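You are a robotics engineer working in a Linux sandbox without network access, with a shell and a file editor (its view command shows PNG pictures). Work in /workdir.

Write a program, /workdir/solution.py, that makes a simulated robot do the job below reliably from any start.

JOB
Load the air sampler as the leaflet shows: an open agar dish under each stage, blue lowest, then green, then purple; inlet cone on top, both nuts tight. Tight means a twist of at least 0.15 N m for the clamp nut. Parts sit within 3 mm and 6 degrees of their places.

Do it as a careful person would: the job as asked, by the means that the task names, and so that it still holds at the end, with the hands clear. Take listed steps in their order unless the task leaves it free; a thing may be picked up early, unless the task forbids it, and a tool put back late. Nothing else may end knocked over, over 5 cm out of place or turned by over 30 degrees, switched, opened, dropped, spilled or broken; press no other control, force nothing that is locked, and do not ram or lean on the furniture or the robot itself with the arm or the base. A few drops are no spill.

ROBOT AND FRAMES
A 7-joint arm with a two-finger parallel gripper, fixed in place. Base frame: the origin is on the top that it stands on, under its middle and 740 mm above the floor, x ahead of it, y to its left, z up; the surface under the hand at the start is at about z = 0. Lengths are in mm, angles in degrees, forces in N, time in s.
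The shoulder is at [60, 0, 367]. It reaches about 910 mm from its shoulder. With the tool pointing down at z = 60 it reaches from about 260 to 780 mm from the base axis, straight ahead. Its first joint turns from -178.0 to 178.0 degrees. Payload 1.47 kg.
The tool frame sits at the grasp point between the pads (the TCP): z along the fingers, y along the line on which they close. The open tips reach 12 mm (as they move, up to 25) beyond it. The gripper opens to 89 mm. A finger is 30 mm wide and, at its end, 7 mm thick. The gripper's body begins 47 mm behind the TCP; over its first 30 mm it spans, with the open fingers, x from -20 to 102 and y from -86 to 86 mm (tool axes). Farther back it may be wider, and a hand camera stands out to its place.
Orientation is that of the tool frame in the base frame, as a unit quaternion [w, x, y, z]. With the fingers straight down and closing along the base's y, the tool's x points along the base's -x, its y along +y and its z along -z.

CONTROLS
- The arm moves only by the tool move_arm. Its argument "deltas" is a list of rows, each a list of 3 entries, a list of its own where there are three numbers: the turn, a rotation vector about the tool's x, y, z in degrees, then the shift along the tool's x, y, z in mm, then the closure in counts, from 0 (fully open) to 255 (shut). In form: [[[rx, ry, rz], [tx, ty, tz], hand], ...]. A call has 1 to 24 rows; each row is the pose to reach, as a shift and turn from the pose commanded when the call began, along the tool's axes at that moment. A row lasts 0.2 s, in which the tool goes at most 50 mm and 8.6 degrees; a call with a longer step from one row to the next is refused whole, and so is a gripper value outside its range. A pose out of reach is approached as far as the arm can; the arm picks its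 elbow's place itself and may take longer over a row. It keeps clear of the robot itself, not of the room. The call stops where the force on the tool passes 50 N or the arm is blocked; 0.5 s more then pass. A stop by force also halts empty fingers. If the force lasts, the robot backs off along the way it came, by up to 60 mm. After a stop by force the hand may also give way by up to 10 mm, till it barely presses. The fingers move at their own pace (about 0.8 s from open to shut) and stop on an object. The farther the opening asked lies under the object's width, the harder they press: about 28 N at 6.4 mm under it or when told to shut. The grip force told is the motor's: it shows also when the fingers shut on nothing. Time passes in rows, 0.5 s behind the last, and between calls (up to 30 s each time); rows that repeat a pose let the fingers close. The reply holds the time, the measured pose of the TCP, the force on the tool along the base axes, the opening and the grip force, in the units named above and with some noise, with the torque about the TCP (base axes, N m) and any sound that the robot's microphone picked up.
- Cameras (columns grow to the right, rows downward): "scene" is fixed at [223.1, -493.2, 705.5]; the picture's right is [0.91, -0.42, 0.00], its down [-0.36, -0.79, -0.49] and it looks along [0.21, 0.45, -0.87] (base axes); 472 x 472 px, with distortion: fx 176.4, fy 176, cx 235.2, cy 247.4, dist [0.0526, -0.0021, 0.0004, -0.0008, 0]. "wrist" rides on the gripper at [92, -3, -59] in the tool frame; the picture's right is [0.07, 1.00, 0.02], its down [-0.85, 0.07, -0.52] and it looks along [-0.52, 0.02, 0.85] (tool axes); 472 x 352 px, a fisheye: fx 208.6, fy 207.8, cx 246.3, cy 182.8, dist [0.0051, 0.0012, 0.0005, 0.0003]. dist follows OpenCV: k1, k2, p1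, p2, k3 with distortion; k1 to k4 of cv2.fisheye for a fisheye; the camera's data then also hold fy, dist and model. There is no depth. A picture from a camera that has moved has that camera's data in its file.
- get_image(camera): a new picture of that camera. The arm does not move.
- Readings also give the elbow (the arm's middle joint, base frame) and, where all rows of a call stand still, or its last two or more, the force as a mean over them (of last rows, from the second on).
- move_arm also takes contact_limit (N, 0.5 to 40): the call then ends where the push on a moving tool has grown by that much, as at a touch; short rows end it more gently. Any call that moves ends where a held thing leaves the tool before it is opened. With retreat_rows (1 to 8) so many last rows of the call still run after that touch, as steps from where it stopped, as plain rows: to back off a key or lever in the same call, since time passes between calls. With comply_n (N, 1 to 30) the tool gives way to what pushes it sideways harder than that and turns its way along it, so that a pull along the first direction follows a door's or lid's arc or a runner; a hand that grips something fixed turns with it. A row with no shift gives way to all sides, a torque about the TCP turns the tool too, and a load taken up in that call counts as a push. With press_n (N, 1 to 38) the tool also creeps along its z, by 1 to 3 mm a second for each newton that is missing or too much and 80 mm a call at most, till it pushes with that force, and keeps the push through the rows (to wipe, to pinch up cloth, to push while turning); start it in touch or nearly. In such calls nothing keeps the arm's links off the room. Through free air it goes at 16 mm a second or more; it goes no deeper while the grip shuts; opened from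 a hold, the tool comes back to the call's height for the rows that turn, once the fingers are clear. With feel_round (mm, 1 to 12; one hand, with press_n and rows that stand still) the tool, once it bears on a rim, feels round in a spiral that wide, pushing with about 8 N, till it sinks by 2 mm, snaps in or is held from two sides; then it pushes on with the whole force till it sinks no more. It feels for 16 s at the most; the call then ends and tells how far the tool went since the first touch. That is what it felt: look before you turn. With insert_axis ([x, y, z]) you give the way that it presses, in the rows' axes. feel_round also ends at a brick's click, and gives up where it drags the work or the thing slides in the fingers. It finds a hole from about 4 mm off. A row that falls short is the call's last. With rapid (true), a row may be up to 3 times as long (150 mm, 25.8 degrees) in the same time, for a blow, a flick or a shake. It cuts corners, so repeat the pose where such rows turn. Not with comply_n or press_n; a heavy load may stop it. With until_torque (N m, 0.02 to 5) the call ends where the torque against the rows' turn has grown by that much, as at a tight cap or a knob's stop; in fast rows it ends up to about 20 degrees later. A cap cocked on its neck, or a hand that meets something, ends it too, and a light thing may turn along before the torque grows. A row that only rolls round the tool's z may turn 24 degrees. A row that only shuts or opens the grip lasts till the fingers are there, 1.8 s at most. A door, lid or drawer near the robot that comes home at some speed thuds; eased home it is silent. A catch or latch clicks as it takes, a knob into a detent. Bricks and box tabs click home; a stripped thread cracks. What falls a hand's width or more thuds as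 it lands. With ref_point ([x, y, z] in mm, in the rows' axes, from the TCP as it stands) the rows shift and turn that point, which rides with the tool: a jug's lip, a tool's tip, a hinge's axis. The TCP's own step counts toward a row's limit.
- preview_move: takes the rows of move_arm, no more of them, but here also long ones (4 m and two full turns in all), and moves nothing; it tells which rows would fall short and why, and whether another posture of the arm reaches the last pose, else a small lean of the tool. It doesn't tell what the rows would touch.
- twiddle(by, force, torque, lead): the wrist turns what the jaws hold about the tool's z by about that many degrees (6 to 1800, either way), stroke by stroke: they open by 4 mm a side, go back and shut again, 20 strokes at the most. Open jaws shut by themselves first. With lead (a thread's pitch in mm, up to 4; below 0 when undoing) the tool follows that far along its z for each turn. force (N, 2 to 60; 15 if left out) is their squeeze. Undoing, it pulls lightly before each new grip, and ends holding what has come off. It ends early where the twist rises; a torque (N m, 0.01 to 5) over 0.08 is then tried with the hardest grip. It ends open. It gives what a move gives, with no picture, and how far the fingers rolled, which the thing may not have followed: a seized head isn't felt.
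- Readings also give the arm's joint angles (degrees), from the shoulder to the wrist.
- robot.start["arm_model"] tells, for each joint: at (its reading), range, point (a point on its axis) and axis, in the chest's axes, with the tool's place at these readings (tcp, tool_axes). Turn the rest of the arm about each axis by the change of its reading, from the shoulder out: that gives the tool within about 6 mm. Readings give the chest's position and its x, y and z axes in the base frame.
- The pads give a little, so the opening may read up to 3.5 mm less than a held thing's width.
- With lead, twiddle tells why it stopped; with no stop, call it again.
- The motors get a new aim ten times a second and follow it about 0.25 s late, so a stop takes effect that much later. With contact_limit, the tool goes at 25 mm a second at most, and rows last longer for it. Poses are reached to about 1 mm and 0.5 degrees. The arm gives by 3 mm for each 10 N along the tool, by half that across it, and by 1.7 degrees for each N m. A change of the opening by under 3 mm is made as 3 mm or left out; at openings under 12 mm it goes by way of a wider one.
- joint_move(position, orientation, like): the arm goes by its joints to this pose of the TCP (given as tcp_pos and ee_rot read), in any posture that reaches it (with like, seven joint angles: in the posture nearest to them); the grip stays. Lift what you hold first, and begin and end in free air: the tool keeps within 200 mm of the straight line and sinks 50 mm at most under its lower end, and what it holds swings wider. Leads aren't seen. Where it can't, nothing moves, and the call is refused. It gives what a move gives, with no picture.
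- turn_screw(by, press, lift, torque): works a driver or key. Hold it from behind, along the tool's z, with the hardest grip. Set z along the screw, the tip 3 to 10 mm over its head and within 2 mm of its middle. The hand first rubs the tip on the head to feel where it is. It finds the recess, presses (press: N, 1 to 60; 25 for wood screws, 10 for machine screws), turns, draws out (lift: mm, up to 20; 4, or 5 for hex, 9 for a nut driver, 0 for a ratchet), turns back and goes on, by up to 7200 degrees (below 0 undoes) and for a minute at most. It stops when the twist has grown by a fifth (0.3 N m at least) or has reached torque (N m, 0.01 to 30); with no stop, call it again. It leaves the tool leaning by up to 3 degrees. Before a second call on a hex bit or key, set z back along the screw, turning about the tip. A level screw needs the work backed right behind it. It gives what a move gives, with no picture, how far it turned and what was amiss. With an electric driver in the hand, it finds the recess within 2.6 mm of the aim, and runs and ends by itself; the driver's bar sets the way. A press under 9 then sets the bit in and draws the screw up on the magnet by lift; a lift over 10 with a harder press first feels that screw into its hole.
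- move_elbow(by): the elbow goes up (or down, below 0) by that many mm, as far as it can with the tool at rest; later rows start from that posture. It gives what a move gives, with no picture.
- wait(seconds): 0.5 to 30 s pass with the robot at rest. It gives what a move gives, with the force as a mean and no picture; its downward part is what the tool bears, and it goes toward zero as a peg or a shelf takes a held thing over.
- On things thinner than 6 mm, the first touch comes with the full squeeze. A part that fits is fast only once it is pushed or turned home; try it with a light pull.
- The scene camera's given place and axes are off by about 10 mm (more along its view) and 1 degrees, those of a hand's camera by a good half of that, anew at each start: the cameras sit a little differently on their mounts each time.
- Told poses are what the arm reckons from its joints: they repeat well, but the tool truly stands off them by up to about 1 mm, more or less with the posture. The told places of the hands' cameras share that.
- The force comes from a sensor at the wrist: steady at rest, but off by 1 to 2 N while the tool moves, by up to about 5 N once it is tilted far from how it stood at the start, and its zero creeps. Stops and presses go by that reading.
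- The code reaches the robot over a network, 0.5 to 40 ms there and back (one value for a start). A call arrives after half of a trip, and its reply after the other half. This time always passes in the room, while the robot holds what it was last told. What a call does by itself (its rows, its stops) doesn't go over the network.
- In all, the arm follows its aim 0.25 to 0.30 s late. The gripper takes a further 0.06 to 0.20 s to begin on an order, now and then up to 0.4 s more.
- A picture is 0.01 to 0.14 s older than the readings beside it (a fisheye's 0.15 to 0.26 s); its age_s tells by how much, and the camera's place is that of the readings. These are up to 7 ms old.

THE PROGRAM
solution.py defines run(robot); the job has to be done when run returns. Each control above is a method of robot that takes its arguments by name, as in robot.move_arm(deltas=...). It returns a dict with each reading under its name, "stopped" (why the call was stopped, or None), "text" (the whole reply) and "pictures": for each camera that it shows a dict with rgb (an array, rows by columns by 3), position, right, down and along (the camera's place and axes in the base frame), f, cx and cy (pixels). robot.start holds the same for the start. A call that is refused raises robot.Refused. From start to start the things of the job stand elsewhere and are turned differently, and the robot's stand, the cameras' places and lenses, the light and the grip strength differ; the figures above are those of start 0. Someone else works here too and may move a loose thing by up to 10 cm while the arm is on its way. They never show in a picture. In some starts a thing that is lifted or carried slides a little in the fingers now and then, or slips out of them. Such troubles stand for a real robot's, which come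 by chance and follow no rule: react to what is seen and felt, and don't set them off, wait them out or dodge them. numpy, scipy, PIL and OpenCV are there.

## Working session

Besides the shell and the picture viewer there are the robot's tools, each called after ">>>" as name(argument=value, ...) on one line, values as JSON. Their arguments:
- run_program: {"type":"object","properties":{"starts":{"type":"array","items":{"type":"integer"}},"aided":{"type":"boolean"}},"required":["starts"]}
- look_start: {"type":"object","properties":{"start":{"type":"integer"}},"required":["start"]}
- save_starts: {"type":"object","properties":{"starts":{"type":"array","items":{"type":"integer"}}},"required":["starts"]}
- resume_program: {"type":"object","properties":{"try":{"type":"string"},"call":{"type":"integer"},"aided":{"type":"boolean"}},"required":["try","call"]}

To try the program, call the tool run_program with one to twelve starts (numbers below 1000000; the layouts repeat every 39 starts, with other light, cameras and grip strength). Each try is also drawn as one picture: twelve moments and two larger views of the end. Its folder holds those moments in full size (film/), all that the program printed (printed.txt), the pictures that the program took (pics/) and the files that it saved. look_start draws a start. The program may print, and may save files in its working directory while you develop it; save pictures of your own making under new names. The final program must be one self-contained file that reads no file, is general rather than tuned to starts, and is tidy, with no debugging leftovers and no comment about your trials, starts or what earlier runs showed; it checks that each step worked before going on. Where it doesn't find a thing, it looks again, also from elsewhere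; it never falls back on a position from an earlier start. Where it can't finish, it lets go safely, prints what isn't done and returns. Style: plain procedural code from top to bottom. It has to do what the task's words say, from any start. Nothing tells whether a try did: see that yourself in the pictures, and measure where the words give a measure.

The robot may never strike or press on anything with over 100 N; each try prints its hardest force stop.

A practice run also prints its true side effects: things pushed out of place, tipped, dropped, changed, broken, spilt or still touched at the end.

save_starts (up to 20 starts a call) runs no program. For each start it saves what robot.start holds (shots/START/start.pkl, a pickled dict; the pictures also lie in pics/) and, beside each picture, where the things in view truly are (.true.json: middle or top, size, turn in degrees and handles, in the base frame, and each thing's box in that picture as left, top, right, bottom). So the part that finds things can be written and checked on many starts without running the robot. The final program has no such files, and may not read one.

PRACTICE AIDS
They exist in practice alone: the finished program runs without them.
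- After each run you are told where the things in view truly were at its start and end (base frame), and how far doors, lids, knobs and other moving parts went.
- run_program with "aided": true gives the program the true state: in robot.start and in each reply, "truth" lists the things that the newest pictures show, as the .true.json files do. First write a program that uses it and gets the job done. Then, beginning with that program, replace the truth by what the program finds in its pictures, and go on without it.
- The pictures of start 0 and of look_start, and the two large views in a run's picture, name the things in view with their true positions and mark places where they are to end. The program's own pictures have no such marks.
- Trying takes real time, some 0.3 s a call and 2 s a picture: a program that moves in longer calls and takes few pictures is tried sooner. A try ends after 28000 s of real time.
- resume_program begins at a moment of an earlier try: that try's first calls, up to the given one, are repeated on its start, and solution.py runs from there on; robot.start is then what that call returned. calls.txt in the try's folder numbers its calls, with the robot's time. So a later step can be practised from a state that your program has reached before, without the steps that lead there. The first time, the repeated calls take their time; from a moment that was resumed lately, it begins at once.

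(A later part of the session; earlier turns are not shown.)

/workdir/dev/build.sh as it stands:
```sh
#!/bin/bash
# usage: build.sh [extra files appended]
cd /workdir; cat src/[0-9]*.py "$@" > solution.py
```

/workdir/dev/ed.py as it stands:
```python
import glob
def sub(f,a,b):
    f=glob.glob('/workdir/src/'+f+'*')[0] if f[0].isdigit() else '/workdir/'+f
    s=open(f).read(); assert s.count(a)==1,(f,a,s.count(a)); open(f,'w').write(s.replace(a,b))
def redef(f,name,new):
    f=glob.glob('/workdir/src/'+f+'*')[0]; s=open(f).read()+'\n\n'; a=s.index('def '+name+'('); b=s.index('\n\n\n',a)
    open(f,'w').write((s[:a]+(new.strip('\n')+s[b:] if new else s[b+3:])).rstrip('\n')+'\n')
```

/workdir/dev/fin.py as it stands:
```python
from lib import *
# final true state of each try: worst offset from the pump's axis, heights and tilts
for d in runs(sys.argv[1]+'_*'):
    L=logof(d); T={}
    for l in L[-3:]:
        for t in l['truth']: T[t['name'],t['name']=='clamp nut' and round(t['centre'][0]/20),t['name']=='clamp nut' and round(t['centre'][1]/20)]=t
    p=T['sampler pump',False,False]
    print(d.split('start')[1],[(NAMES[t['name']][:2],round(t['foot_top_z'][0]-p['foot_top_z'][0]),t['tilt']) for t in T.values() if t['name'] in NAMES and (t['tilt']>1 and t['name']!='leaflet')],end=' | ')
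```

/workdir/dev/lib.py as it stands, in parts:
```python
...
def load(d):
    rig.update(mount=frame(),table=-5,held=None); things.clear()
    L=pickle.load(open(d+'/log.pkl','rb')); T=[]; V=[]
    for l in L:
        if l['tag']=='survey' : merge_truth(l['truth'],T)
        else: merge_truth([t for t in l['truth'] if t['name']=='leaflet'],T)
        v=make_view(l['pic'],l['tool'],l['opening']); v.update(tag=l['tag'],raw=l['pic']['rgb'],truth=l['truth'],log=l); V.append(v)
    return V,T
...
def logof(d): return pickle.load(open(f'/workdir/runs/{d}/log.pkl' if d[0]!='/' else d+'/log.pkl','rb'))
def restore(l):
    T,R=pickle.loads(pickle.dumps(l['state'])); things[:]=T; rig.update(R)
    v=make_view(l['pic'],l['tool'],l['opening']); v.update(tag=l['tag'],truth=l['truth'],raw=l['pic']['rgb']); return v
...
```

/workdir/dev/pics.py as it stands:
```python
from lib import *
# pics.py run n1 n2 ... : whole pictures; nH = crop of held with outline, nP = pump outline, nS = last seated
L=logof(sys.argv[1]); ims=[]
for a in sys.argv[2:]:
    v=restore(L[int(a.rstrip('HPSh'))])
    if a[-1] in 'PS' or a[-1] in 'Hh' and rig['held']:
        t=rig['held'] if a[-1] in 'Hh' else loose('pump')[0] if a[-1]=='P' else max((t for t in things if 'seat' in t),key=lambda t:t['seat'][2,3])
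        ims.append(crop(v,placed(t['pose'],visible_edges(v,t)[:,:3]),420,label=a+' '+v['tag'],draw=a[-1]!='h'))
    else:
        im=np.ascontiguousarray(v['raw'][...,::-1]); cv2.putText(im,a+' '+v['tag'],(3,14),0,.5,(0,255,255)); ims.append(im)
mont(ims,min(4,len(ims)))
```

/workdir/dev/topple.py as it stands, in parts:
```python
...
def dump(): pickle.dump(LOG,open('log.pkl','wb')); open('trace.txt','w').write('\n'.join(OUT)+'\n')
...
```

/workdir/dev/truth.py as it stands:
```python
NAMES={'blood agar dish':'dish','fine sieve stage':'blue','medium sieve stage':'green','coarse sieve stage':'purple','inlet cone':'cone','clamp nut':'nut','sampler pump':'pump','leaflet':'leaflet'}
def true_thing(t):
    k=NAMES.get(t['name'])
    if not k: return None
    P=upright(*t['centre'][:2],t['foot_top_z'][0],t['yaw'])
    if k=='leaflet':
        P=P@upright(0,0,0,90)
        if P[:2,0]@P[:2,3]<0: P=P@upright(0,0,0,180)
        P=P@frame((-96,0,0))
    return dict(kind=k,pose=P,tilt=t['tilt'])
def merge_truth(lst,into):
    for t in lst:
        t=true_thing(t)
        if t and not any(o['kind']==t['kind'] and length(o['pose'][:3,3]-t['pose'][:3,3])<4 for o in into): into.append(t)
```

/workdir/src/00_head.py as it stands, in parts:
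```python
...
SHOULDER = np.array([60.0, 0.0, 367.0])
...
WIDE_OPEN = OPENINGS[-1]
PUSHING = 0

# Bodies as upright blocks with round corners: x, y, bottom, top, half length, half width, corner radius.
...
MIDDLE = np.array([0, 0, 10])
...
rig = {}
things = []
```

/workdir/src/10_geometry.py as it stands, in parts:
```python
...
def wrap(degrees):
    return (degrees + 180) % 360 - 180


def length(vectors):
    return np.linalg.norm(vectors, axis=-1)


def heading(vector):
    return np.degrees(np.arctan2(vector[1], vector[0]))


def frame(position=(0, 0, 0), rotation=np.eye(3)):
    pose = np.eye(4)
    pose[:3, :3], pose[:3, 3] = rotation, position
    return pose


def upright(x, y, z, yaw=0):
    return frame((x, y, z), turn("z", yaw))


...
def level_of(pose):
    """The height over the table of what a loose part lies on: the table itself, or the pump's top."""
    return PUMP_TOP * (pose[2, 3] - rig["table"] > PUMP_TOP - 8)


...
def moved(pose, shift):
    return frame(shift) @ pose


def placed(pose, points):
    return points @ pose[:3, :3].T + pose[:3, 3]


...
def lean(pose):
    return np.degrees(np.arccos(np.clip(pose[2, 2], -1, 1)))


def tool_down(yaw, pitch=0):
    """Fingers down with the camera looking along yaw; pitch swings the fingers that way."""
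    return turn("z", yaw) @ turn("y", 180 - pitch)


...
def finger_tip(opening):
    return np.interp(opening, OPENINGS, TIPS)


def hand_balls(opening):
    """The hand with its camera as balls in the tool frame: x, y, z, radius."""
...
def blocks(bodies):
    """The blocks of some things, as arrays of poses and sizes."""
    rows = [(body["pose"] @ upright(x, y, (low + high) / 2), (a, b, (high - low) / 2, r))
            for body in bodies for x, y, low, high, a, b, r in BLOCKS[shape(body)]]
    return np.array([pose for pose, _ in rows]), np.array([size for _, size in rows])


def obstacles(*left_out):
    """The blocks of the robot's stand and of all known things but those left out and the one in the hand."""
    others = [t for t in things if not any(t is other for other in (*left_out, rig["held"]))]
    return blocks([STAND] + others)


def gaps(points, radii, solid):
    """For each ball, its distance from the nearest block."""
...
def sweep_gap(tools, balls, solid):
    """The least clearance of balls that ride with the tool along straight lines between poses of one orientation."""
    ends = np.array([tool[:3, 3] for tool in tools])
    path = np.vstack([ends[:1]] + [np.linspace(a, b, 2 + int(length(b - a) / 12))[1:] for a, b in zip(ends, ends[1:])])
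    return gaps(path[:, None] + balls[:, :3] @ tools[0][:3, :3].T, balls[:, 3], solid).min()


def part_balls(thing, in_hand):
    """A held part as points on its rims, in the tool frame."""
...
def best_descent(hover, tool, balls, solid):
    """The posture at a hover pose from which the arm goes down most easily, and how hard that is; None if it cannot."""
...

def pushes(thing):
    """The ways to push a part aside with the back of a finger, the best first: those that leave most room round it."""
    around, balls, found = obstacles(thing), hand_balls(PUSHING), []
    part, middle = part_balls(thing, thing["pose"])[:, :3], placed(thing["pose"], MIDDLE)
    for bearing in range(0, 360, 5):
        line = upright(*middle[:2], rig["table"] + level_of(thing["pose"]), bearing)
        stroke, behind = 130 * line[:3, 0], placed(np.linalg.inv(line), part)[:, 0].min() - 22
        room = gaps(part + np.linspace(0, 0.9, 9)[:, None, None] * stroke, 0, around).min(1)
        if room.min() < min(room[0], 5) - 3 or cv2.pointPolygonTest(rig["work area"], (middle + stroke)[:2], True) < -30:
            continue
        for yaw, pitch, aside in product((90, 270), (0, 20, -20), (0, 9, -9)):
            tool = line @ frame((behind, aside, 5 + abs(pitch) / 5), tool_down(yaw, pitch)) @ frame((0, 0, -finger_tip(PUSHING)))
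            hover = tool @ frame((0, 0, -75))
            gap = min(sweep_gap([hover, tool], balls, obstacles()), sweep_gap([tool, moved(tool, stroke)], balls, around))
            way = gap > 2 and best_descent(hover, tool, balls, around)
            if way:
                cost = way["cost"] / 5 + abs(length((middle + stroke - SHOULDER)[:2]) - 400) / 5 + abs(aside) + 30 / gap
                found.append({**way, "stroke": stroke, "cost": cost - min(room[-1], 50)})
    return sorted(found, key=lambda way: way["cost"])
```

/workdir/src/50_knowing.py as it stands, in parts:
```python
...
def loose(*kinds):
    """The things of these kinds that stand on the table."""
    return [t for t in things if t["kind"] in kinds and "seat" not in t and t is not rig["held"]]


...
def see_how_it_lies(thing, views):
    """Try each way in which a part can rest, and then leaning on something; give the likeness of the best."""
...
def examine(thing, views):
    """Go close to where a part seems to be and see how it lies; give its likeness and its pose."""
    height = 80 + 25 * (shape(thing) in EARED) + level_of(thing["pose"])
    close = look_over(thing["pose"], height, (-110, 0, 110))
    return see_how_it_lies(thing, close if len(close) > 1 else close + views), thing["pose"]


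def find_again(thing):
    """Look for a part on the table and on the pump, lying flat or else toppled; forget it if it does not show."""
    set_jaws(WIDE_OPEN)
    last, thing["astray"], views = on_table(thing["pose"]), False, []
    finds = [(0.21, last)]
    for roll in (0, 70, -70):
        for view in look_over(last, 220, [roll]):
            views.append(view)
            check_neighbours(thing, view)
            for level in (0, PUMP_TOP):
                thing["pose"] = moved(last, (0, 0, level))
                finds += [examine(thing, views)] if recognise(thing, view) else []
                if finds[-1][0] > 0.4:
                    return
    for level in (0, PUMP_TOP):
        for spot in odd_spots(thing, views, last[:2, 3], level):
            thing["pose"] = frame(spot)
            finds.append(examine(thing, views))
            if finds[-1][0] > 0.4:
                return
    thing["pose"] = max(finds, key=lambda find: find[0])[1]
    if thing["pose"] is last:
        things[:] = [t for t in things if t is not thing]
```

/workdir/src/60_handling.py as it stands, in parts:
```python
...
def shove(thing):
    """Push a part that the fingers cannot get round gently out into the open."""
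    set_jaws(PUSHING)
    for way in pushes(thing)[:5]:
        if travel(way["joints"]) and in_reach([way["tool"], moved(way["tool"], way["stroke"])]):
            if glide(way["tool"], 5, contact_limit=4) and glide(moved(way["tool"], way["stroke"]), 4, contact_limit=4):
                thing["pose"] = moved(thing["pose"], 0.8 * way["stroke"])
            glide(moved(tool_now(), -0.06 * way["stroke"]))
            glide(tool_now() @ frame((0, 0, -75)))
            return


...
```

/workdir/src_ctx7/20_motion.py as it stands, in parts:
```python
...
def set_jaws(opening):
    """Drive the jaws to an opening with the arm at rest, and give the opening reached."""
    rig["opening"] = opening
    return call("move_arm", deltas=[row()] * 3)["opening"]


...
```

```bash
cd /workdir/dev && python3 summ.py 048 0; for d in ../runs/048_*; do echo == $d; grep -E "load\(|see_how|grasps|pick ->|pushes|shove ->|! " $d/trace.txt | sed -E 's/@\[[^)]*\)/)/; s/ +/ /g' | cut -c1-130 | head -30; done
```

```text
048_start41 T bl:Fr!p!Fr!p!Fr!p!Fr!p!Fr!p!Fr!p!Fr!p!Fr!p!Fr!p!Fr!p!Fr!p!Fr!p!Fr!p!Fr!p!Fr!p!P co:Fr!r!r!r!r!r!PFP gr:Fp!Fp!Fr!P
048_start120 Tp!p!P co:Fr!r!r!r!r!r!PFP gr:FPP
048_start147 TT bl:FPPP co:Fr!r!r!r!r!r!PP gr:FPP
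048_start150 T bl:Fr!r!PPP co:Fr!r!r!r!r!r!PP gr:Fp!Fp!FPP
== ../runs/048_start120
 56 101.7 pick -> None 
 59 113.8 pick -> None 
 74 137.9 pick -> way cost68 lean120 direct=None 
 87 161.0 ! move_arm out of reach, approached as far as the arm can: row 2 (row 2: the arm is stretched; short by 9.0 mm and 0.0 d
 87 162.4 load(cone, 0, 0, 0)
 107 191.1 see_how_it_lies(cone) -> 0.39 [548.1 172.7 31. ] y159.8 l113.6 ERR[ -3.9 -22.3 69. ] yaw-0.2 tilt114
 118 237.0 see_how_it_lies(cone) -> 0.15 [503.7 -5.4 34.3] y22.4 l118.5 ERR[ -48.3 -200.4 72.3] yaw42.4 tilt114
 130 284.2 see_how_it_lies(cone) -> 0.19 [359.7 7.2 71. ] y117.9 l73.8 ERR[-192.3 -187.8 109. ] yaw-42.1 tilt114
 142 331.1 see_how_it_lies(cone) -> 0.17 [468.9 -29. 90.9] y-129.5 l104.4 ERR[ -83.1 -224. 128.9] yaw70.5 tilt114
 142 331.1 grasps(cone) -> [4] 
 156 379.4 pick -> way cost427 lean145 direct=False 
 178 408.8 ! move_arm out of reach, approached as far as the arm can: row 4 (row 4: the arm is stretched; short by 18.0 mm and 0.0
 192 429.1 see_how_it_lies(cone) -> 0.72 [540.6 172.3 -1. ] y11.6 l0.0 ERR[-0.4 -0.7 -0. ] yaw-0.4 tilt0
 192 429.1 grasps(cone) -> [36] 
 205 447.6 pick -> way cost23 lean180 direct=True 
 231 486.0 pick -> way cost73 lean145 direct=None 
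 240 504.1 load(green, 0, 0, 0)
 254 521.6 see_how_it_lies(green) -> 0.66 [479.1 -53.5 27. ] y139.7 l21.3 ERR[-2.9 2.5 23. ] yaw-0.3 tilt21
 254 521.6 grasps(green) -> [6] 
 267 567.3 pick -> way cost54 lean180 direct=False 
 278 587.4 grasps(green) -> [21] 
 291 605.0 pick -> way cost39 lean180 direct=True 
== ../runs/048_start147
 110 185.1 pick -> way cost79 lean120 direct=None 
 119 204.3 load(blue, 0, 0, 0)
 132 221.3 see_how_it_lies(blue) -> 0.67 [431.7 287.3 14.6] y-147.7 l32.6 ERR[-6.3 0.3 35.6] yaw0.3 tilt32
 132 221.3 grasps(blue) -> [16] 
 145 266.8 pick -> way cost265 lean180 direct=False 
 157 285.0 grasps(blue) -> [22] 
 171 301.6 pick -> way cost30 lean180 direct=True 
 196 339.3 pick -> way cost71 lean120 direct=None 
 216 365.5 load(cone, 0, 0, 0)
 236 392.6 see_how_it_lies(cone) -> 0.40 [ 322.4 -161.1 25.1] y-73.6 l113.5 ERR[-22.6 -2.1 68.1] yaw0.4 tilt114
 245 435.9 see_how_it_lies(cone) -> 0.21 [164.7 17.3 45.4] y-20.6 l137.7 ERR[-180.3 176.3 88.4] yaw53.4 tilt114
 245 435.9 grasps(cone) -> [6] 
 259 483.4 pick -> way cost301 lean120 direct=False 
 279 510.1 grasps(cone) -> [36] 
 292 525.7 pick -> way cost33 lean180 direct=True 
 316 560.4 pick -> way cost74 lean145 direct=None 
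 324 577.8 load(green, 0, 0, 0)
 338 595.6 see_how_it_lies(green) -> 0.67 [431.2 263. 14.5] y-153.8 l31.0 ERR[-5.8 0. 34.5] yaw0.2 tilt31
 338 595.6 grasps(green) -> [9] 
 351 641.2 pick -> way cost259 lean180 direct=False 
 362 662.9 grasps(green) -> [22] 
 375 680.9 pick -> way cost37 lean180 direct=True 
== ../runs/048_start150
 65 102.6 pick -> way cost72 lean120 direct=None 
 86 141.3 load(blue, 0, 0, 0)
 106 171.6 see_how_it_lies(blue) -> 0.68 [265.3 -56.4 9.5] y-63.4 l24.3 ERR[ 2.3 -3.4 26.5] yaw-0.4 tilt24
 106 171.6 grasps(blue) -> [6] 
 120 223.7 pick -> way cost283 lean160 direct=False 
 133 248.7 grasps(blue) -> [22] 
 147 268.0 pick -> way cost28 lean180 direct=True 
 173 308.1 pick -> way cost66 lean120 direct=None 
 192 332.1 ! move_arm out of reach, approached as far as the arm can: row 2 (row 2: the arm is stretched; short by 5.0 mm and 0.0 
 192 333.2 load(cone, 0, 0, 0)
 212 361.7 see_how_it_lies(cone) -> 0.39 [ 41. -398.8 24.2] y-127.9 l113.5 ERR[-14. 17.2 65.2] yaw0.1 tilt114
 221 405.9 see_how_it_lies(cone) -> 0.04 [ 145.6 -284.8 -8.3] y0.6 l0.0 ERR[ 90.6 131.2 32.7] yaw-51.4 tilt114
 221 405.9 grasps(cone) -> [6] 
 235 453.6 pick -> way cost317 lean120 direct=False 
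 255 480.7 grasps(cone) -> [36] 
 269 499.2 pick -> way cost26 lean180 direct=True 
 295 533.4 pick -> way cost55 lean145 direct=None 
 309 558.7 load(green, 0, 0, 0)
 326 582.4 see_how_it_lies(green) -> 0.79 [312.8 -47.7 -8.3] y37.1 l0.0 ERR[-0.2 0.3 -0.3] yaw0.1 tilt0
 326 582.4 grasps(green) -> [0] 
 326 582.4 pick -> None 
 343 606.7 see_how_it_lies(green) -> 0.79 [312.7 -47.6 -8.3] y37.2 l0.0 ERR[-0.3 0.4 -0.3] yaw0.2 tilt0
 343 606.7 grasps(green) -> [0] 
 344 610.7 pushes(green) -> [43] 
 352 632.5 shove -> None 
 352 632.5 pick -> None 
 364 655.9 see_how_it_lies(green) -> 0.82 [224.3 -78.9 -8.3] y74.1 l0.0 ERR[ 0.3 0.1 -0.3] yaw0.1 tilt0
 364 655.9 grasps(green) -> [29] 
 377 674.3 pick -> way cost293 lean145 direct=False 
 391 701.5 grasps(green) -> [22] 
== ../runs/048_start41
 65 107.7 pick -> way cost74 lean120 direct=None 
 74 128.3 load(blue, 0, 0, 0)
 89 148.8 see_how_it_lies(blue) -> 0.60 [ 382.5 -351.7 25.8] y92.6 l57.6 ERR[-9.5 2.3 48.8] yaw-0.4 tilt57
 89 148.8 grasps(blue) -> [0] 
 89 148.8 pick -> None 
 104 199.2 see_how_it_lies(blue) -> 0.59 [ 382.5 -351.7 25.8] y92.7 l57.6 ERR[-9.5 2.3 48.8] yaw-0.3 tilt57
 104 199.2 grasps(blue) -> [0] 
 105 231.3 pushes(blue) -> [0] 
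 105 231.3 shove -> None 
 105 231.3 pick -> None 
 120 252.9 see_how_it_lies(blue) -> 0.60 [ 382.7 -351.5 25.9] y92.7 l57.5 ERR[-9.3 2.5 48.9] yaw-0.3 tilt57
 120 252.9 grasps(blue) -> [0] 
 121 285.0 pushes(blue) -> [0] 
 121 285.0 shove -> None 
 121 285.0 pick -> None 
 136 307.0 see_how_it_lies(blue) -> 0.59 [ 382.5 -351.5 25.9] y92.7 l57.6 ERR[-9.5 2.5 48.9] yaw-0.3 tilt57
 136 307.0 grasps(blue) -> [0] 
 137 339.0 pushes(blue) -> [0] 
 137 339.0 shove -> None 
 137 339.0 pick -> None 
 152 361.1 see_how_it_lies(blue) -> 0.60 [ 382.6 -351.6 25.8] y92.7 l57.6 ERR[-9.4 2.4 48.8] yaw-0.3 tilt57
 152 361.1 grasps(blue) -> [0] 
 153 393.1 pushes(blue) -> [0] 
 153 393.1 shove -> None 
 153 393.1 pick -> None 
 168 414.9 see_how_it_lies(blue) -> 0.60 [ 382.6 -351.5 26. ] y92.6 l57.6 ERR[-9.4 2.5 49. ] yaw-0.4 tilt57
 168 414.9 grasps(blue) -> [0] 
 169 446.9 pushes(blue) -> [0] 
 169 446.9 shove -> None 
 169 446.9 pick -> None 
```

```bash
cd /workdir/dev && cat > t10.py <<'EOF'
from lib import *
L=logof('048_start41'); n=max(i for i,l in enumerate(L) if l['call']<=104)
V=[restore(l) for l in L[n-2:n+1]]; thing=t=loose('blue')[0]; print(n,see_how_it_lies(t,V),lean(t['pose'])); t0=time.time()
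pickle.dump((things,{k:v for k,v in rig.items()}),open('/tmp/s41.pkl','wb'))
P=loose('pump')[0]['pose']
for x in things: print(x['kind'],placed(np.linalg.inv(P),placed(x['pose'],MIDDLE)).round(),end=';')
around, balls, found = obstacles(thing), hand_balls(PUSHING), []
part, middle = part_balls(thing, thing["pose"])[:, :3], placed(thing["pose"], MIDDLE)
print()
for bearing in range(0, 360, 10):
    line = upright(*middle[:2], rig["table"] + level_of(thing["pose"]), bearing)
    stroke, behind = 130 * line[:3, 0], placed(np.linalg.inv(line), part)[:, 0].min() - 22
    room = gaps(part + np.linspace(0, 0.9, 9)[:, None, None] * stroke, 0, around).min(1)
    G=[]
    for yaw, pitch, aside in product((90, 270), (0, 20, -20), (0, 9, -9)):
        tool = line @ frame((behind, aside, 5 + abs(pitch) / 5), tool_down(yaw, pitch)) @ frame((0, 0, -finger_tip(PUSHING)))
        hover = tool @ frame((0, 0, -75))
        G.append((round(sweep_gap([hover, tool], balls, obstacles())), round(sweep_gap([tool, moved(tool, stroke)], balls, around))))
    if max(G)[0]>-5: print(round(wrap(bearing-heading(P[:3,0]))),room.round(),round(cv2.pointPolygonTest(rig["work area"], (middle + stroke)[:2], True)),max(G,key=min))
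EOF
python3 t10.py; python3 pics.py 048_start41 24 25 26
```

```text
24 0.5887754628797858 57.56143214065995
pump [ 0. -0. 10.];leaflet [ -69. -129.   10.];blue [ -1. -87.  33.];green [-162.  399.   10.];purple [-159.   52.   10.];cone [-217.  247.   10.];dish [ 108. -126.   10.];dish [ 267. -176.   10.];dish [ 291. -267.   10.];nut [324.  73.  10.];nut [ 212. -184.   10.];
-24 [ 3.  6. 10. 17.  9.  1. -6. -6. -6.] 56 (0, 0)
-14 [ 3.  5.  7. 13.  8.  3. -6. -6. -5.] 79 (-3, -3)
-4 [ 3.  4.  5.  6.  7.  3.  2. -0. -6.] 101 (0, 0)
6 [ 3.  1. -0. -2.  1.  5.  2.  2. -1.] 122 (-1, -1)
16 [ 3. -1. -4. -4. -1.  1. -3. -7.  6.] 141 (-4, -7)
26 [  3.  -4.  -4. -10.  -4.  -7.  -8. -14.  -1.] 158 (-9, -9)
66 [  3.  -5. -17. -17. -20. -20. -23. -20. -20.] 180 (-7, -28)
76 [  3.  -5. -17. -17. -20. -20. -20. -20. -23.] 164 (3, -28)
86 [  3.  -6. -17. -17. -20. -20. -20. -20. -21.] 145 (12, -28)
96 [  3.  -6. -17. -17. -20. -20. -20. -20. -20.] 125 (10, -28)
106 [  3.  -5. -17. -17. -20. -25. -20. -26. -20.] 103 (6, -28)
116 [  3.  -4. -17. -17. -18. -22. -19. -19. -19.] 80 (6, -28)
126 [  3.  -4. -15. -17. -17. -17. -19. -19. -19.] 58 (12, -27)
136 [  3.  -4. -12. -17. -17. -17. -17. -19. -17.] 36 (10, -24)
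146 [  3.  -4.  -8. -16. -17. -17. -17. -17.  -9.] 15 (13, -19)
156 [  3.  -3.  -4.  -9. -15. -17. -17.  -6.  -7.] -3 (11, -9)
166 [  3.  -1.  -4.  -4.  -6.  -9. -13. -13. -16.] -19 (13, -5)
176 [  3.   2.   1.  -2.  -8. -10. -16. -17. -17.] -33 (13, 0)
-174 [  3.   4.   0.  -5.  -9. -16. -17. -17. -18.] -42 (5, 4)
-164 [  3.   5.  -2.  -9. -13. -17. -17. -18. -26.] -48 (1, -1)
```

View /workdir/dev/v.png

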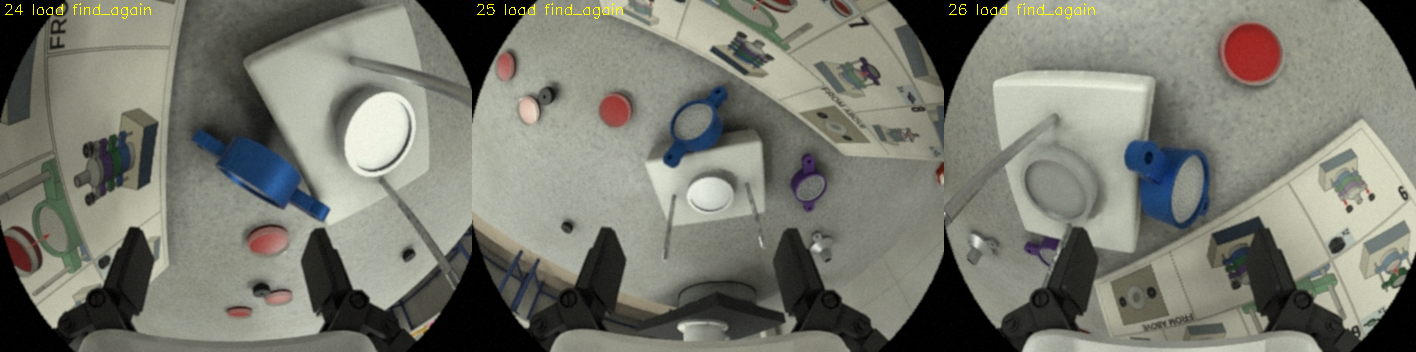

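```bash
cd /workdir/dev && python3 - <<'EOF'
from ed import *
redef('10','pushes','''def pushes(thing):
    """The ways to push a part aside with the shut fingers, the best first: those that leave most room round it."""
    around, balls, found = obstacles(thing), hand_balls(0), []
    part, middle = part_balls(thing, thing["pose"])[:, :3], placed(thing["pose"], MIDDLE)
    for bearing, far in product(range(0, 360, 5), (130, 60)):
        line = upright(*middle[:2], rig["table"] + level_of(thing["pose"]), bearing)
        stroke, behind = far * line[:3, 0], placed(np.linalg.inv(line), part)[:, 0].min() - 20
        room = gaps(part + np.linspace(0, 0.85, 9)[:, None, None] * stroke, 0, around).min(1)
        if room.min() < min(room[0], 5) - 3 or cv2.pointPolygonTest(rig["work area"], (middle + stroke)[:2], True) < -30:
            continue
        for yaw, pitch, aside in product(range(0, 360, 90), (0, 20, -20), (0, 9, -9)):
            tool = line @ frame((behind, aside, 5 + abs(pitch) / 5), tool_down(yaw, pitch)) @ frame((0, 0, -finger_tip(0)))
            hover = tool @ frame((0, 0, -75))
            gap = min(sweep_gap([hover, tool], balls, blocks([thing])), sweep_gap([hover, tool, moved(tool, stroke)], balls, around))
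            way = gap > 1.5 and best_descent(hover, tool, balls, around)
            if way:
                cost = way["cost"] / 5 + abs(length((middle + stroke - SHOULDER)[:2]) - 400) / 5 + abs(aside) + 30 / gap
                found.append({**way, "stroke": stroke, "cost": cost + 15 * (yaw % 180 == 0) - min(room[-1], 50)})
    return sorted(found, key=lambda way: way["cost"])
'''.replace('''            gap = min(sweep_gap([hover, tool], balls, blocks([thing])), sweep_gap([hover, tool, moved(tool, stroke)], balls, around))
''','''            gap = sweep_gap([hover, tool], balls, blocks([thing]))
            gap = min(gap, sweep_gap([hover, tool, moved(tool, stroke)], balls, around))
'''))
sub('00','PUSHING = 0\n','')
sub('60','set_jaws(PUSHING)','set_jaws(0)')
sub('50','finds = [(0.21, last)]','finds = [(0.26, last)]')
sub('50','''            finds.append(examine(thing, views))
            if finds[-1][0] > 0.4:''','''            finds.append(examine(thing, views))
            if finds[-1][0] > 0.35:''')
EOF
cat > t10.py <<'EOF'
from lib import *
T,R=pickle.load(open('/tmp/s41.pkl','rb')); things[:]=T; rig.update(R); t=loose('blue')[0]; t0=time.time()
W=pushes(t); P=loose('pump')[0]['pose']; print(len(W),time.time()-t0,placed(np.linalg.inv(P),placed(t['pose'],MIDDLE)))
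for w in W[:3]: print(round(w['cost']),placed(np.linalg.inv(P),w['tool'][:3,3]),w['stroke']@P[:3,:3],lean(w['tool']))
EOF
python3 t10.py; cd ..; dev/build.sh dev/truth.py dev/trace.py; python3 -c "import solution"; cp -r src src_ctx8
```

```text
22 4.806811809539795 [ -0.55 -87.36  33.02]
37 [-65.46 -88.38  29.1 ] [59.99  0.95 -0.  ] 180.0
37 [-62.84 -82.9   29.1 ] [59.85 -4.29 -0.  ] 180.0
38 [-62.84 -82.9   29.1 ] [59.85 -4.29 -0.  ] 180.0
```

>>> run_program(starts=[117,121,128,129,130,131,132,133,134,135,136,137], aided=true)

```text
start 117: the program ran to its end; ended at 992 s after 455 calls; force stops 0; side effects: none; picture: runs/049_start117/film.png
truly, at the start (base frame, mm): blood agar dish middle [466.0, 207.0, 6.0], turned -144.0 degrees; fine sieve stage middle [153.0, -168.0, 11.0], turned 15.0 degrees; blood agar dish middle [268.0, 570.0, 6.0], turned -140.0 degrees; medium sieve stage middle [325.0, -6.0, 11.0], turned 134.0 degrees; blood agar dish middle [384.0, 365.0, 6.0], turned -75.0 degrees; coarse sieve stage middle [467.0, 19.0, 11.0], turned 33.0 degrees; inlet cone middle [319.0, -217.0, 24.0], turned 111.0 degrees; clamp nut middle [461.0, 508.0, 8.0], turned 85.0 degrees; clamp nut middle [229.0, 350.0, 8.0], turned -16.0 degrees
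truly, at the end (base frame, mm): fine sieve stage middle [352.0, 215.0, 73.0], turned 72.0 degrees; medium sieve stage middle [352.0, 216.0, 97.0], turned -108.0 degrees; coarse sieve stage middle [352.0, 216.0, 121.0], turned 72.0 degrees; inlet cone middle [352.0, 215.0, 158.0], turned -108.0 degrees; clamp nut middle [337.0, 168.0, 151.0], turned 21.0 degrees; clamp nut middle [367.0, 263.0, 152.0], turned -27.0 degrees; sampler pump middle [352.0, 216.0, 77.0], turned -108.0 degrees; leaflet middle [614.0, 259.0, 132.0], turned -82.0 degrees

start 121: the program ran to its end; ended at 1072 s after 492 calls; force stops 0; side effects: none; picture: runs/049_start121/film.png
truly, at the start (base frame, mm): blood agar dish middle [277.0, 204.0, 0.0], turned 134.0 degrees; fine sieve stage middle [452.0, -138.0, 6.0], turned 35.0 degrees; blood agar dish middle [360.0, 300.0, 0.0], turned -153.0 degrees; medium sieve stage middle [205.0, -244.0, 6.0], turned 179.0 degrees; blood agar dish middle [240.0, 504.0, 0.0], turned -172.0 degrees; coarse sieve stage middle [218.0, -43.0, 6.0], turned 118.0 degrees; inlet cone middle [463.0, -329.0, 19.0], turned -31.0 degrees; clamp nut middle [109.0, 319.0, 2.0], turned -169.0 degrees; clamp nut middle [390.0, 224.0, 2.0], turned 150.0 degrees; leaflet middle [608.0, 191.0, 126.0], turned -83.0 degrees; sampler pump middle [355.0, 41.0, 72.0], turned -70.0 degrees
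truly, at the end (base frame, mm): fine sieve stage middle [355.0, 41.0, 68.0], turned -70.0 degrees; medium sieve stage middle [355.0, 42.0, 91.0], turned 110.0 degrees; coarse sieve stage middle [355.0, 41.0, 115.0], turned 110.0 degrees; inlet cone middle [356.0, 42.0, 152.0], turned -70.0 degrees; clamp nut middle [372.0, -6.0, 146.0], turned -11.0 degrees; clamp nut middle [338.0, 88.0, 146.0], turned 68.0 degrees; sampler pump middle [355.0, 41.0, 72.0], turned -70.0 degrees; leaflet middle [608.0, 191.0, 126.0], turned -83.0 degrees

start 128: the program ran to its end; ended at 1052 s after 507 calls; force stops 0; side effects: none; picture: runs/049_start128/film.png
truly, at the start (base frame, mm): blood agar dish middle [502.0, 33.0, 2.0], turned 35.0 degrees; fine sieve stage middle [177.0, -125.0, 7.0], turned -89.0 degrees; blood agar dish middle [463.0, 307.0, 2.0], turned -74.0 degrees; medium sieve stage middle [231.0, 96.0, 7.0], turned 56.0 degrees; blood agar dish middle [420.0, 594.0, 2.0], turned 63.0 degrees; coarse sieve stage middle [430.0, -106.0, 7.0], turned -92.0 degrees; inlet cone middle [223.0, -238.0, 20.0], turned 62.0 degrees; clamp nut middle [514.0, 169.0, 4.0], turned -159.0 degrees; clamp nut middle [192.0, 422.0, 4.0], turned 103.0 degrees; leaflet middle [658.0, -18.0, 128.0], turned -103.0 degrees; sampler pump middle [411.0, 161.0, 73.0], turned -77.0 degrees
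truly, at the end (base frame, mm): fine sieve stage middle [410.0, 161.0, 69.0], turned 103.0 degrees; medium sieve stage middle [409.0, 161.0, 93.0], turned 103.0 degrees; coarse sieve stage middle [410.0, 161.0, 117.0], turned 103.0 degrees; inlet cone middle [410.0, 160.0, 154.0], turned 103.0 degrees; clamp nut middle [398.0, 210.0, 148.0], turned -149.0 degrees; clamp nut middle [421.0, 112.0, 148.0], turned 21.0 degrees; sampler pump middle [410.0, 161.0, 73.0], turned -77.0 degrees; leaflet middle [658.0, -18.0, 128.0], turned -103.0 degrees

start 129: the program ran to its end; ended at 1012 s after 453 calls; force stops 0; side effects: none; picture: runs/049_start129/film.png
truly, at the start (base frame, mm): blood agar dish middle [373.0, 221.0, 3.0], turned -113.0 degrees; fine sieve stage middle [159.0, -225.0, 9.0], turned -117.0 degrees; blood agar dish middle [72.0, 297.0, 3.0], turned 78.0 degrees; medium sieve stage middle [396.0, 117.0, 9.0], turned -66.0 degrees; blood agar dish middle [252.0, 458.0, 3.0], turned -42.0 degrees; coarse sieve stage middle [314.0, -317.0, 9.0], turned -10.0 degrees; inlet cone middle [318.0, -140.0, 22.0], turned 58.0 degrees; clamp nut middle [154.0, 153.0, 5.0], turned 131.0 degrees; clamp nut middle [300.0, 403.0, 5.0], turned -39.0 degrees; leaflet middle [555.0, 36.0, 130.0], turned -90.0 degrees; sampler pump middle [280.0, 9.0, 75.0], turned -74.0 degrees
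truly, at the end (base frame, mm): fine sieve stage middle [280.0, 9.0, 71.0], turned -74.0 degrees; medium sieve stage middle [281.0, 10.0, 95.0], turned -74.0 degrees; coarse sieve stage middle [280.0, 9.0, 119.0], turned -75.0 degrees; inlet cone middle [280.0, 10.0, 156.0], turned 106.0 degrees; clamp nut middle [266.0, 58.0, 149.0], turned -151.0 degrees; clamp nut middle [293.0, -39.0, 149.0], turned 116.0 degrees; sampler pump middle [280.0, 9.0, 75.0], turned -74.0 degrees; leaflet middle [555.0, 36.0, 130.0], turned -90.0 degrees

start 130: the program ran to its end; ended at 964 s after 436 calls; force stops 0; side effects: none; picture: runs/049_start130/film.png
truly, at the start (base frame, mm): blood agar dish middle [539.0, 25.0, 3.0], turned 84.0 degrees; fine sieve stage middle [395.0, -3.0, 8.0], turned -131.0 degrees; blood agar dish middle [764.0, 96.0, 3.0], turned -65.0 degrees; medium sieve stage middle [184.0, -232.0, 8.0], turned -110.0 degrees; blood agar dish middle [619.0, -15.0, 3.0], turned 174.0 degrees; coarse sieve stage middle [368.0, -209.0, 8.0], turned -166.0 degrees; inlet cone middle [157.0, -399.0, 21.0], turned 144.0 degrees; clamp nut middle [585.0, 160.0, 5.0], turned 10.0 degrees; clamp nut middle [671.0, 67.0, 5.0], turned -172.0 degrees; sampler pump middle [525.0, -150.0, 74.0], turned -153.0 degrees
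truly, at the end (base frame, mm): fine sieve stage middle [525.0, -149.0, 70.0], turned -153.0 degrees; medium sieve stage middle [524.0, -149.0, 94.0], turned 27.0 degrees; coarse sieve stage middle [524.0, -149.0, 118.0], turned 28.0 degrees; inlet cone middle [525.0, -149.0, 155.0], turned -153.0 degrees; clamp nut middle [480.0, -172.0, 149.0], turned -85.0 degrees; clamp nut middle [569.0, -126.0, 149.0], turned 165.0 degrees; sampler pump middle [524.0, -149.0, 74.0], turned -153.0 degrees; leaflet middle [604.0, -328.0, 129.0], turned -162.0 degrees

start 131: the program ran to its end; ended at 1020 s after 460 calls; force stops 0; side effects: none; picture: runs/049_start131/film.png
truly, at the start (base frame, mm): blood agar dish middle [397.0, 269.0, 3.0], turned -50.0 degrees; fine sieve stage middle [397.0, -70.0, 9.0], turned 7.0 degrees; blood agar dish middle [337.0, 374.0, 3.0], turned 147.0 degrees; medium sieve stage middle [211.0, -57.0, 9.0], turned 167.0 degrees; blood agar dish middle [557.0, 373.0, 3.0], turned -56.0 degrees; coarse sieve stage middle [184.0, -277.0, 9.0], turned -20.0 degrees; inlet cone middle [369.0, -222.0, 22.0], turned 156.0 degrees; clamp nut middle [224.0, 264.0, 5.0], turned -79.0 degrees; clamp nut middle [352.0, 442.0, 5.0], turned -20.0 degrees; sampler pump middle [334.0, 99.0, 75.0], turned -80.0 degrees; leaflet middle [589.0, 90.0, 129.0], turned -86.0 degrees
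truly, at the end (base frame, mm): fine sieve stage middle [334.0, 99.0, 71.0], turned 100.0 degrees; medium sieve stage middle [334.0, 99.0, 95.0], turned -80.0 degrees; coarse sieve stage middle [334.0, 100.0, 119.0], turned 100.0 degrees; inlet cone middle [333.0, 98.0, 156.0], turned -80.0 degrees; clamp nut middle [325.0, 148.0, 149.0], turned -63.0 degrees; clamp nut middle [342.0, 50.0, 149.0], turned 133.0 degrees; sampler pump middle [334.0, 99.0, 75.0], turned -80.0 degrees; leaflet middle [589.0, 90.0, 129.0], turned -86.0 degrees

start 132: the program ran to its end; ended at 1031 s after 470 calls; force stops 0; side effects: none; picture: runs/049_start132/film.png
truly, at the start (base frame, mm): blood agar dish middle [262.0, -59.0, -2.0], turned 70.0 degrees; fine sieve stage middle [57.0, -206.0, 4.0], turned 86.0 degrees; blood agar dish middle [545.0, 45.0, -2.0], turned 166.0 degrees; medium sieve stage middle [-37.0, -476.0, 4.0], turned -75.0 degrees; blood agar dish middle [305.0, 123.0, -2.0], turned 138.0 degrees; coarse sieve stage middle [134.0, -415.0, 4.0], turned 66.0 degrees; inlet cone middle [93.0, -592.0, 17.0], turned -168.0 degrees; clamp nut middle [432.0, 20.0, 0.0], turned 62.0 degrees; clamp nut middle [360.0, -70.0, 0.0], turned 56.0 degrees; leaflet middle [471.0, -363.0, 124.0], turned -129.0 degrees
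truly, at the end (base frame, mm): fine sieve stage middle [252.0, -248.0, 66.0], turned 46.0 degrees; medium sieve stage middle [252.0, -248.0, 90.0], turned 47.0 degrees; coarse sieve stage middle [252.0, -248.0, 114.0], turned 46.0 degrees; inlet cone middle [251.0, -248.0, 151.0], turned -133.0 degrees; clamp nut middle [217.0, -284.0, 144.0], turned -131.0 degrees; clamp nut middle [286.0, -212.0, 144.0], turned -39.0 degrees; sampler pump middle [251.0, -248.0, 70.0], turned -133.0 degrees; leaflet middle [471.0, -363.0, 124.0], turned -129.0 degrees

start 133: the program ran to its end; ended at 1010 s after 464 calls; force stops 0; side effects: none; picture: runs/049_start133/film.png
truly, at the start (base frame, mm): blood agar dish middle [405.0, 204.0, 3.0], turned -13.0 degrees; fine sieve stage middle [243.0, -186.0, 9.0], turned 71.0 degrees; blood agar dish middle [457.0, 528.0, 3.0], turned 81.0 degrees; medium sieve stage middle [277.0, -396.0, 9.0], turned -143.0 degrees; blood agar dish middle [309.0, 313.0, 3.0], turned -89.0 degrees; coarse sieve stage middle [508.0, -170.0, 9.0], turned 91.0 degrees; inlet cone middle [376.0, -241.0, 22.0], turned -77.0 degrees; clamp nut middle [235.0, 268.0, 5.0], turned -78.0 degrees; clamp nut middle [188.0, 344.0, 5.0], turned 176.0 degrees; sampler pump middle [375.0, 24.0, 75.0], turned -55.0 degrees; leaflet middle [592.0, 172.0, 129.0], turned -78.0 degrees
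truly, at the end (base frame, mm): fine sieve stage middle [375.0, 25.0, 71.0], turned 125.0 degrees; medium sieve stage middle [374.0, 24.0, 94.0], turned -55.0 degrees; coarse sieve stage middle [374.0, 25.0, 118.0], turned 125.0 degrees; inlet cone middle [375.0, 25.0, 155.0], turned -55.0 degrees; clamp nut middle [346.0, 65.0, 149.0], turned -176.0 degrees; clamp nut middle [403.0, -17.0, 149.0], turned 7.0 degrees; sampler pump middle [375.0, 24.0, 75.0], turned -55.0 degrees; leaflet middle [592.0, 172.0, 129.0], turned -78.0 degrees

start 134: the program ran to its end; ended at 1085 s after 505 calls; force stops 0; side effects: none; picture: runs/049_start134/film.png
truly, at the start (base frame, mm): blood agar dish middle [343.0, 198.0, 4.0], turned -145.0 degrees; fine sieve stage middle [102.0, -198.0, 9.0], turned -155.0 degrees; blood agar dish middle [253.0, 494.0, 4.0], turned 144.0 degrees; medium sieve stage middle [47.0, -334.0, 9.0], turned 16.0 degrees; blood agar dish middle [356.0, 283.0, 4.0], turned 19.0 degrees; coarse sieve stage middle [243.0, -322.0, 9.0], turned 131.0 degrees; inlet cone middle [401.0, -149.0, 22.0], turned 79.0 degrees; clamp nut middle [451.0, 336.0, 6.0], turned 17.0 degrees; clamp nut middle [198.0, 266.0, 6.0], turned -30.0 degrees; sampler pump middle [305.0, -18.0, 76.0], turned -90.0 degrees; leaflet middle [561.0, -52.0, 130.0], turned -95.0 degrees
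truly, at the end (base frame, mm): fine sieve stage middle [306.0, -18.0, 71.0], turned 90.0 degrees; medium sieve stage middle [305.0, -18.0, 95.0], turned -90.0 degrees; coarse sieve stage middle [305.0, -17.0, 119.0], turned 90.0 degrees; inlet cone middle [305.0, -18.0, 156.0], turned 90.0 degrees; clamp nut middle [305.0, -68.0, 150.0], turned -178.0 degrees; clamp nut middle [305.0, 32.0, 150.0], turned -39.0 degrees; sampler pump middle [305.0, -18.0, 76.0], turned -90.0 degrees; leaflet middle [561.0, -52.0, 130.0], turned -95.0 degrees

start 135: the program ran to its end; ended at 997 s after 451 calls; force stops 0; side effects: none; picture: runs/049_start135/film.png
truly, at the start (base frame, mm): blood agar dish middle [538.0, 3.0, 2.0], turned 22.0 degrees; fine sieve stage middle [330.0, -249.0, 8.0], turned 36.0 degrees; blood agar dish middle [598.0, 241.0, 2.0], turned -150.0 degrees; medium sieve stage middle [287.0, -145.0, 8.0], turned 94.0 degrees; blood agar dish middle [577.0, 434.0, 2.0], turned -102.0 degrees; coarse sieve stage middle [53.0, -212.0, 8.0], turned 178.0 degrees; inlet cone middle [191.0, -282.0, 21.0], turned -132.0 degrees; clamp nut middle [775.0, 143.0, 4.0], turned 126.0 degrees; clamp nut middle [556.0, 178.0, 4.0], turned -82.0 degrees; leaflet middle [605.0, -215.0, 129.0], turned -129.0 degrees; sampler pump middle [407.0, -32.0, 74.0], turned -170.0 degrees
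truly, at the end (base frame, mm): fine sieve stage middle [408.0, -31.0, 70.0], turned 11.0 degrees; medium sieve stage middle [407.0, -31.0, 94.0], turned -169.0 degrees; coarse sieve stage middle [407.0, -31.0, 118.0], turned 11.0 degrees; inlet cone middle [407.0, -31.0, 155.0], turned 11.0 degrees; clamp nut middle [358.0, -41.0, 148.0], turned 33.0 degrees; clamp nut middle [456.0, -22.0, 148.0], turned -128.0 degrees; sampler pump middle [407.0, -32.0, 74.0], turned -169.0 degrees; leaflet middle [605.0, -215.0, 129.0], turned -129.0 degrees

start 136: the program ran to its end; ended at 971 s after 445 calls; force stops 0; side effects: none; picture: runs/049_start136/film.png
truly, at the start (base frame, mm): blood agar dish middle [276.0, 297.0, 2.0], turned 62.0 degrees; fine sieve stage middle [74.0, -402.0, 7.0], turned 172.0 degrees; blood agar dish middle [521.0, 264.0, 2.0], turned 111.0 degrees; medium sieve stage middle [353.0, -250.0, 7.0], turned -144.0 degrees; blood agar dish middle [414.0, 217.0, 2.0], turned -13.0 degrees; coarse sieve stage middle [150.0, -128.0, 7.0], turned -76.0 degrees; inlet cone middle [334.0, -391.0, 20.0], turned 174.0 degrees; clamp nut middle [378.0, 302.0, 4.0], turned -107.0 degrees; clamp nut middle [310.0, 125.0, 4.0], turned -139.0 degrees; reagent jar cap middle [707.0, 464.0, 93.0], turned -129.0 degrees; leaflet middle [584.0, -31.0, 128.0], turned -96.0 degrees; sampler pump middle [376.0, -46.0, 73.0], turned -118.0 degrees; reagent jar middle [707.0, 464.0, 47.0], turned -129.0 degrees
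truly, at the end (base frame, mm): fine sieve stage middle [376.0, -46.0, 69.0], turned -118.0 degrees; medium sieve stage middle [376.0, -46.0, 93.0], turned -118.0 degrees; coarse sieve stage middle [376.0, -46.0, 117.0], turned 63.0 degrees; inlet cone middle [375.0, -47.0, 154.0], turned -118.0 degrees; clamp nut middle [352.0, -90.0, 148.0], turned 155.0 degrees; clamp nut middle [399.0, -2.0, 148.0], turned -125.0 degrees; sampler pump middle [375.0, -46.0, 73.0], turned -118.0 degrees; leaflet middle [584.0, -31.0, 128.0], turned -96.0 degrees

start 137: the program ran to its end; ended at 1075 s after 484 calls; force stops 0; side effects: none; picture: runs/049_start137/film.png
truly, at the start (base frame, mm): blood agar dish middle [283.0, 35.0, -3.0], turned -43.0 degrees; fine sieve stage middle [62.0, -202.0, 2.0], turned -167.0 degrees; blood agar dish middle [381.0, -14.0, -3.0], turned -95.0 degrees; medium sieve stage middle [371.0, -112.0, 2.0], turned 92.0 degrees; blood agar dish middle [376.0, 218.0, -3.0], turned -71.0 degrees; coarse sieve stage middle [249.0, -347.0, 2.0], turned -117.0 degrees; inlet cone middle [130.0, -430.0, 15.0], turned 50.0 degrees; clamp nut middle [468.0, 162.0, -1.0], turned 179.0 degrees; clamp nut middle [407.0, 68.0, -1.0], turned -11.0 degrees; leaflet middle [567.0, -138.0, 123.0], turned -103.0 degrees; sampler pump middle [260.0, -129.0, 69.0], turned -100.0 degrees
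truly, at the end (base frame, mm): fine sieve stage middle [260.0, -129.0, 64.0], turned -100.0 degrees; medium sieve stage middle [260.0, -130.0, 88.0], turned 80.0 degrees; coarse sieve stage middle [260.0, -129.0, 112.0], turned -100.0 degrees; inlet cone middle [260.0, -129.0, 149.0], turned 80.0 degrees; clamp nut middle [251.0, -178.0, 143.0], turned -21.0 degrees; clamp nut middle [268.0, -80.0, 143.0], turned -94.0 degrees; sampler pump middle [260.0, -129.0, 69.0], turned -100.0 degrees; leaflet middle [567.0, -138.0, 123.0], turned -103.0 degrees
```

```bash
cd /workdir/dev && python3 summ.py 049 2; python3 fin.py 049
```

```text
049_start117 T di:1, bl:P0,4, di:1, gr:0,1, di:2, pu:0,1, co:1, nu:1, nu:1, .68/.22+.00/.30 .51/.22+.02/.30 .00/.22+.00/.30 .06/.22+.00/.30s! t992.5
049_start121 T di:1, bl:0,2, di:1, gr:5X,1,1, di:1, pu:P0,1, co:1, nu:5X,1, nu:1, .68/.22+.00/.30 .52/.22+.00/.30 .03/.22+.00/.30 .00/.22+.00/.30s! t1072.2
049_start128 T di:1, bl:P0,2, di:1, gr:P0,1, di:g!p!P1, pu:0,1, co:1, nu:1, nu:1, .71/.22+.00/.30 .43/.22+.04/.30 .00/.22+.00/.30 .00/.22+.00/.30s! t1052.3
049_start129 T di:1, bl:1,2, di:1, gr:1,1, di:2, pu:1,1, co:2, nu:P1, nu:1, .71/.22+.00/.30 .42/.22+.00/.30 .03/.22+.00/.30 .00/.22+.00/.30 t1011.8
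049_start130 T di:1, bl:2,1, di:1, gr:1,1, di:1, pu:0,2, co:1, nu:1, nu:2, .70/.22+.00/.30 .45/.22+.04/.30 .00/.22+.40/0 .03/.22+.00/.30 t963.9
049_start131 T di:1, bl:0,1, di:1, gr:P0,1, di:1, pu:0,1, co:1, nu:4, nu:1, .66/.22+.00/.30 .51/.22+.00/.30 .10/.22+.00/.30 .00/.22+.00/.30 t1020.2
049_start132 T di:P1, bl:P1,2, di:1, gr:0,1, di:1, pu:0,1, co:1, nu:1, nu:1, .61/.22+.00/.30 .44/.22+.08/.30 .05/.22+.00/.30 .03/.22+.00/.30 t1030.6
049_start133 T di:1, bl:g!p!F0,1, di:1, gr:0,1, di:1, pu:0,1, co:1, nu:5X,1, nu:1, .68/.22+.00/.30 .34/.22+.05/.30 .00/.22+.00/.30 .00/.22+.00/.30 t1010.2
      98 143.3 ! move_arm stopped in row 5: the held thing left the tool; the commanded pose is now the measured one [241.8, -185.2, 97.7] op 51.9 g 0.0
049_start134 T di:1, bl:g!p!Fg!p!FP0,1, di:g!p!1, gr:0,1, di:1, pu:0,1, co:1, nu:1, nu:2, .72/.22+.00/.30 .48/.22+.04/.30 .06/.22+.00/.30 .00/.22+.00/.30 t1085.1
      98 146.1 ! move_arm stopped in row 5: the held thing left the tool; the commanded pose is now the measured one [96.1, -200.1, 100.6] op 51.6 g 0.3
      126 183.4 ! move_arm stopped in row 6: the held thing left the tool; the commanded pose is now the measured one [90.8, -180.0, 100.8] op 49.2 g 0.1
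049_start135 T di:1, bl:0,1, di:1, gr:0,1, di:3, pu:0,1, co:1, nu:1, nu:P1, .54/.22+.13/.30 .47/.22+.00/.30 .00/.22+.00/.30 .00/.22+.03/.30s! t997.4
      230 329.7 !REFUSED joint_move it found no way there; nothing moved
049_start136 T di:1, bl:1,1, di:1, gr:0,1, di:1, pu:P0,1, co:1, nu:1, nu:1, .64/.22+.00/.30 .57/.22+.00/.30 .05/.22+.00/.30 .06/.22+.00/.30s! t970.6
049_start137 T di:1, bl:P2,1, di:1, gr:P3,2, di:1, pu:0,1, co:1, nu:1, nu:1, .65/.22+.00/.30 .41/.22+.00/.30 .08/.22+.00/.30 .00/.22+.02/.30 t1074.9
      54 89.7 !REFUSED joint_move it found no way there; nothing moved
117 [] | 121 [] | 128 [] | 129 [] | 130 [] | 131 [] | 132 [] | 133 [] | 134 [] | 135 [] | 136 [] | 137 [] | 
```

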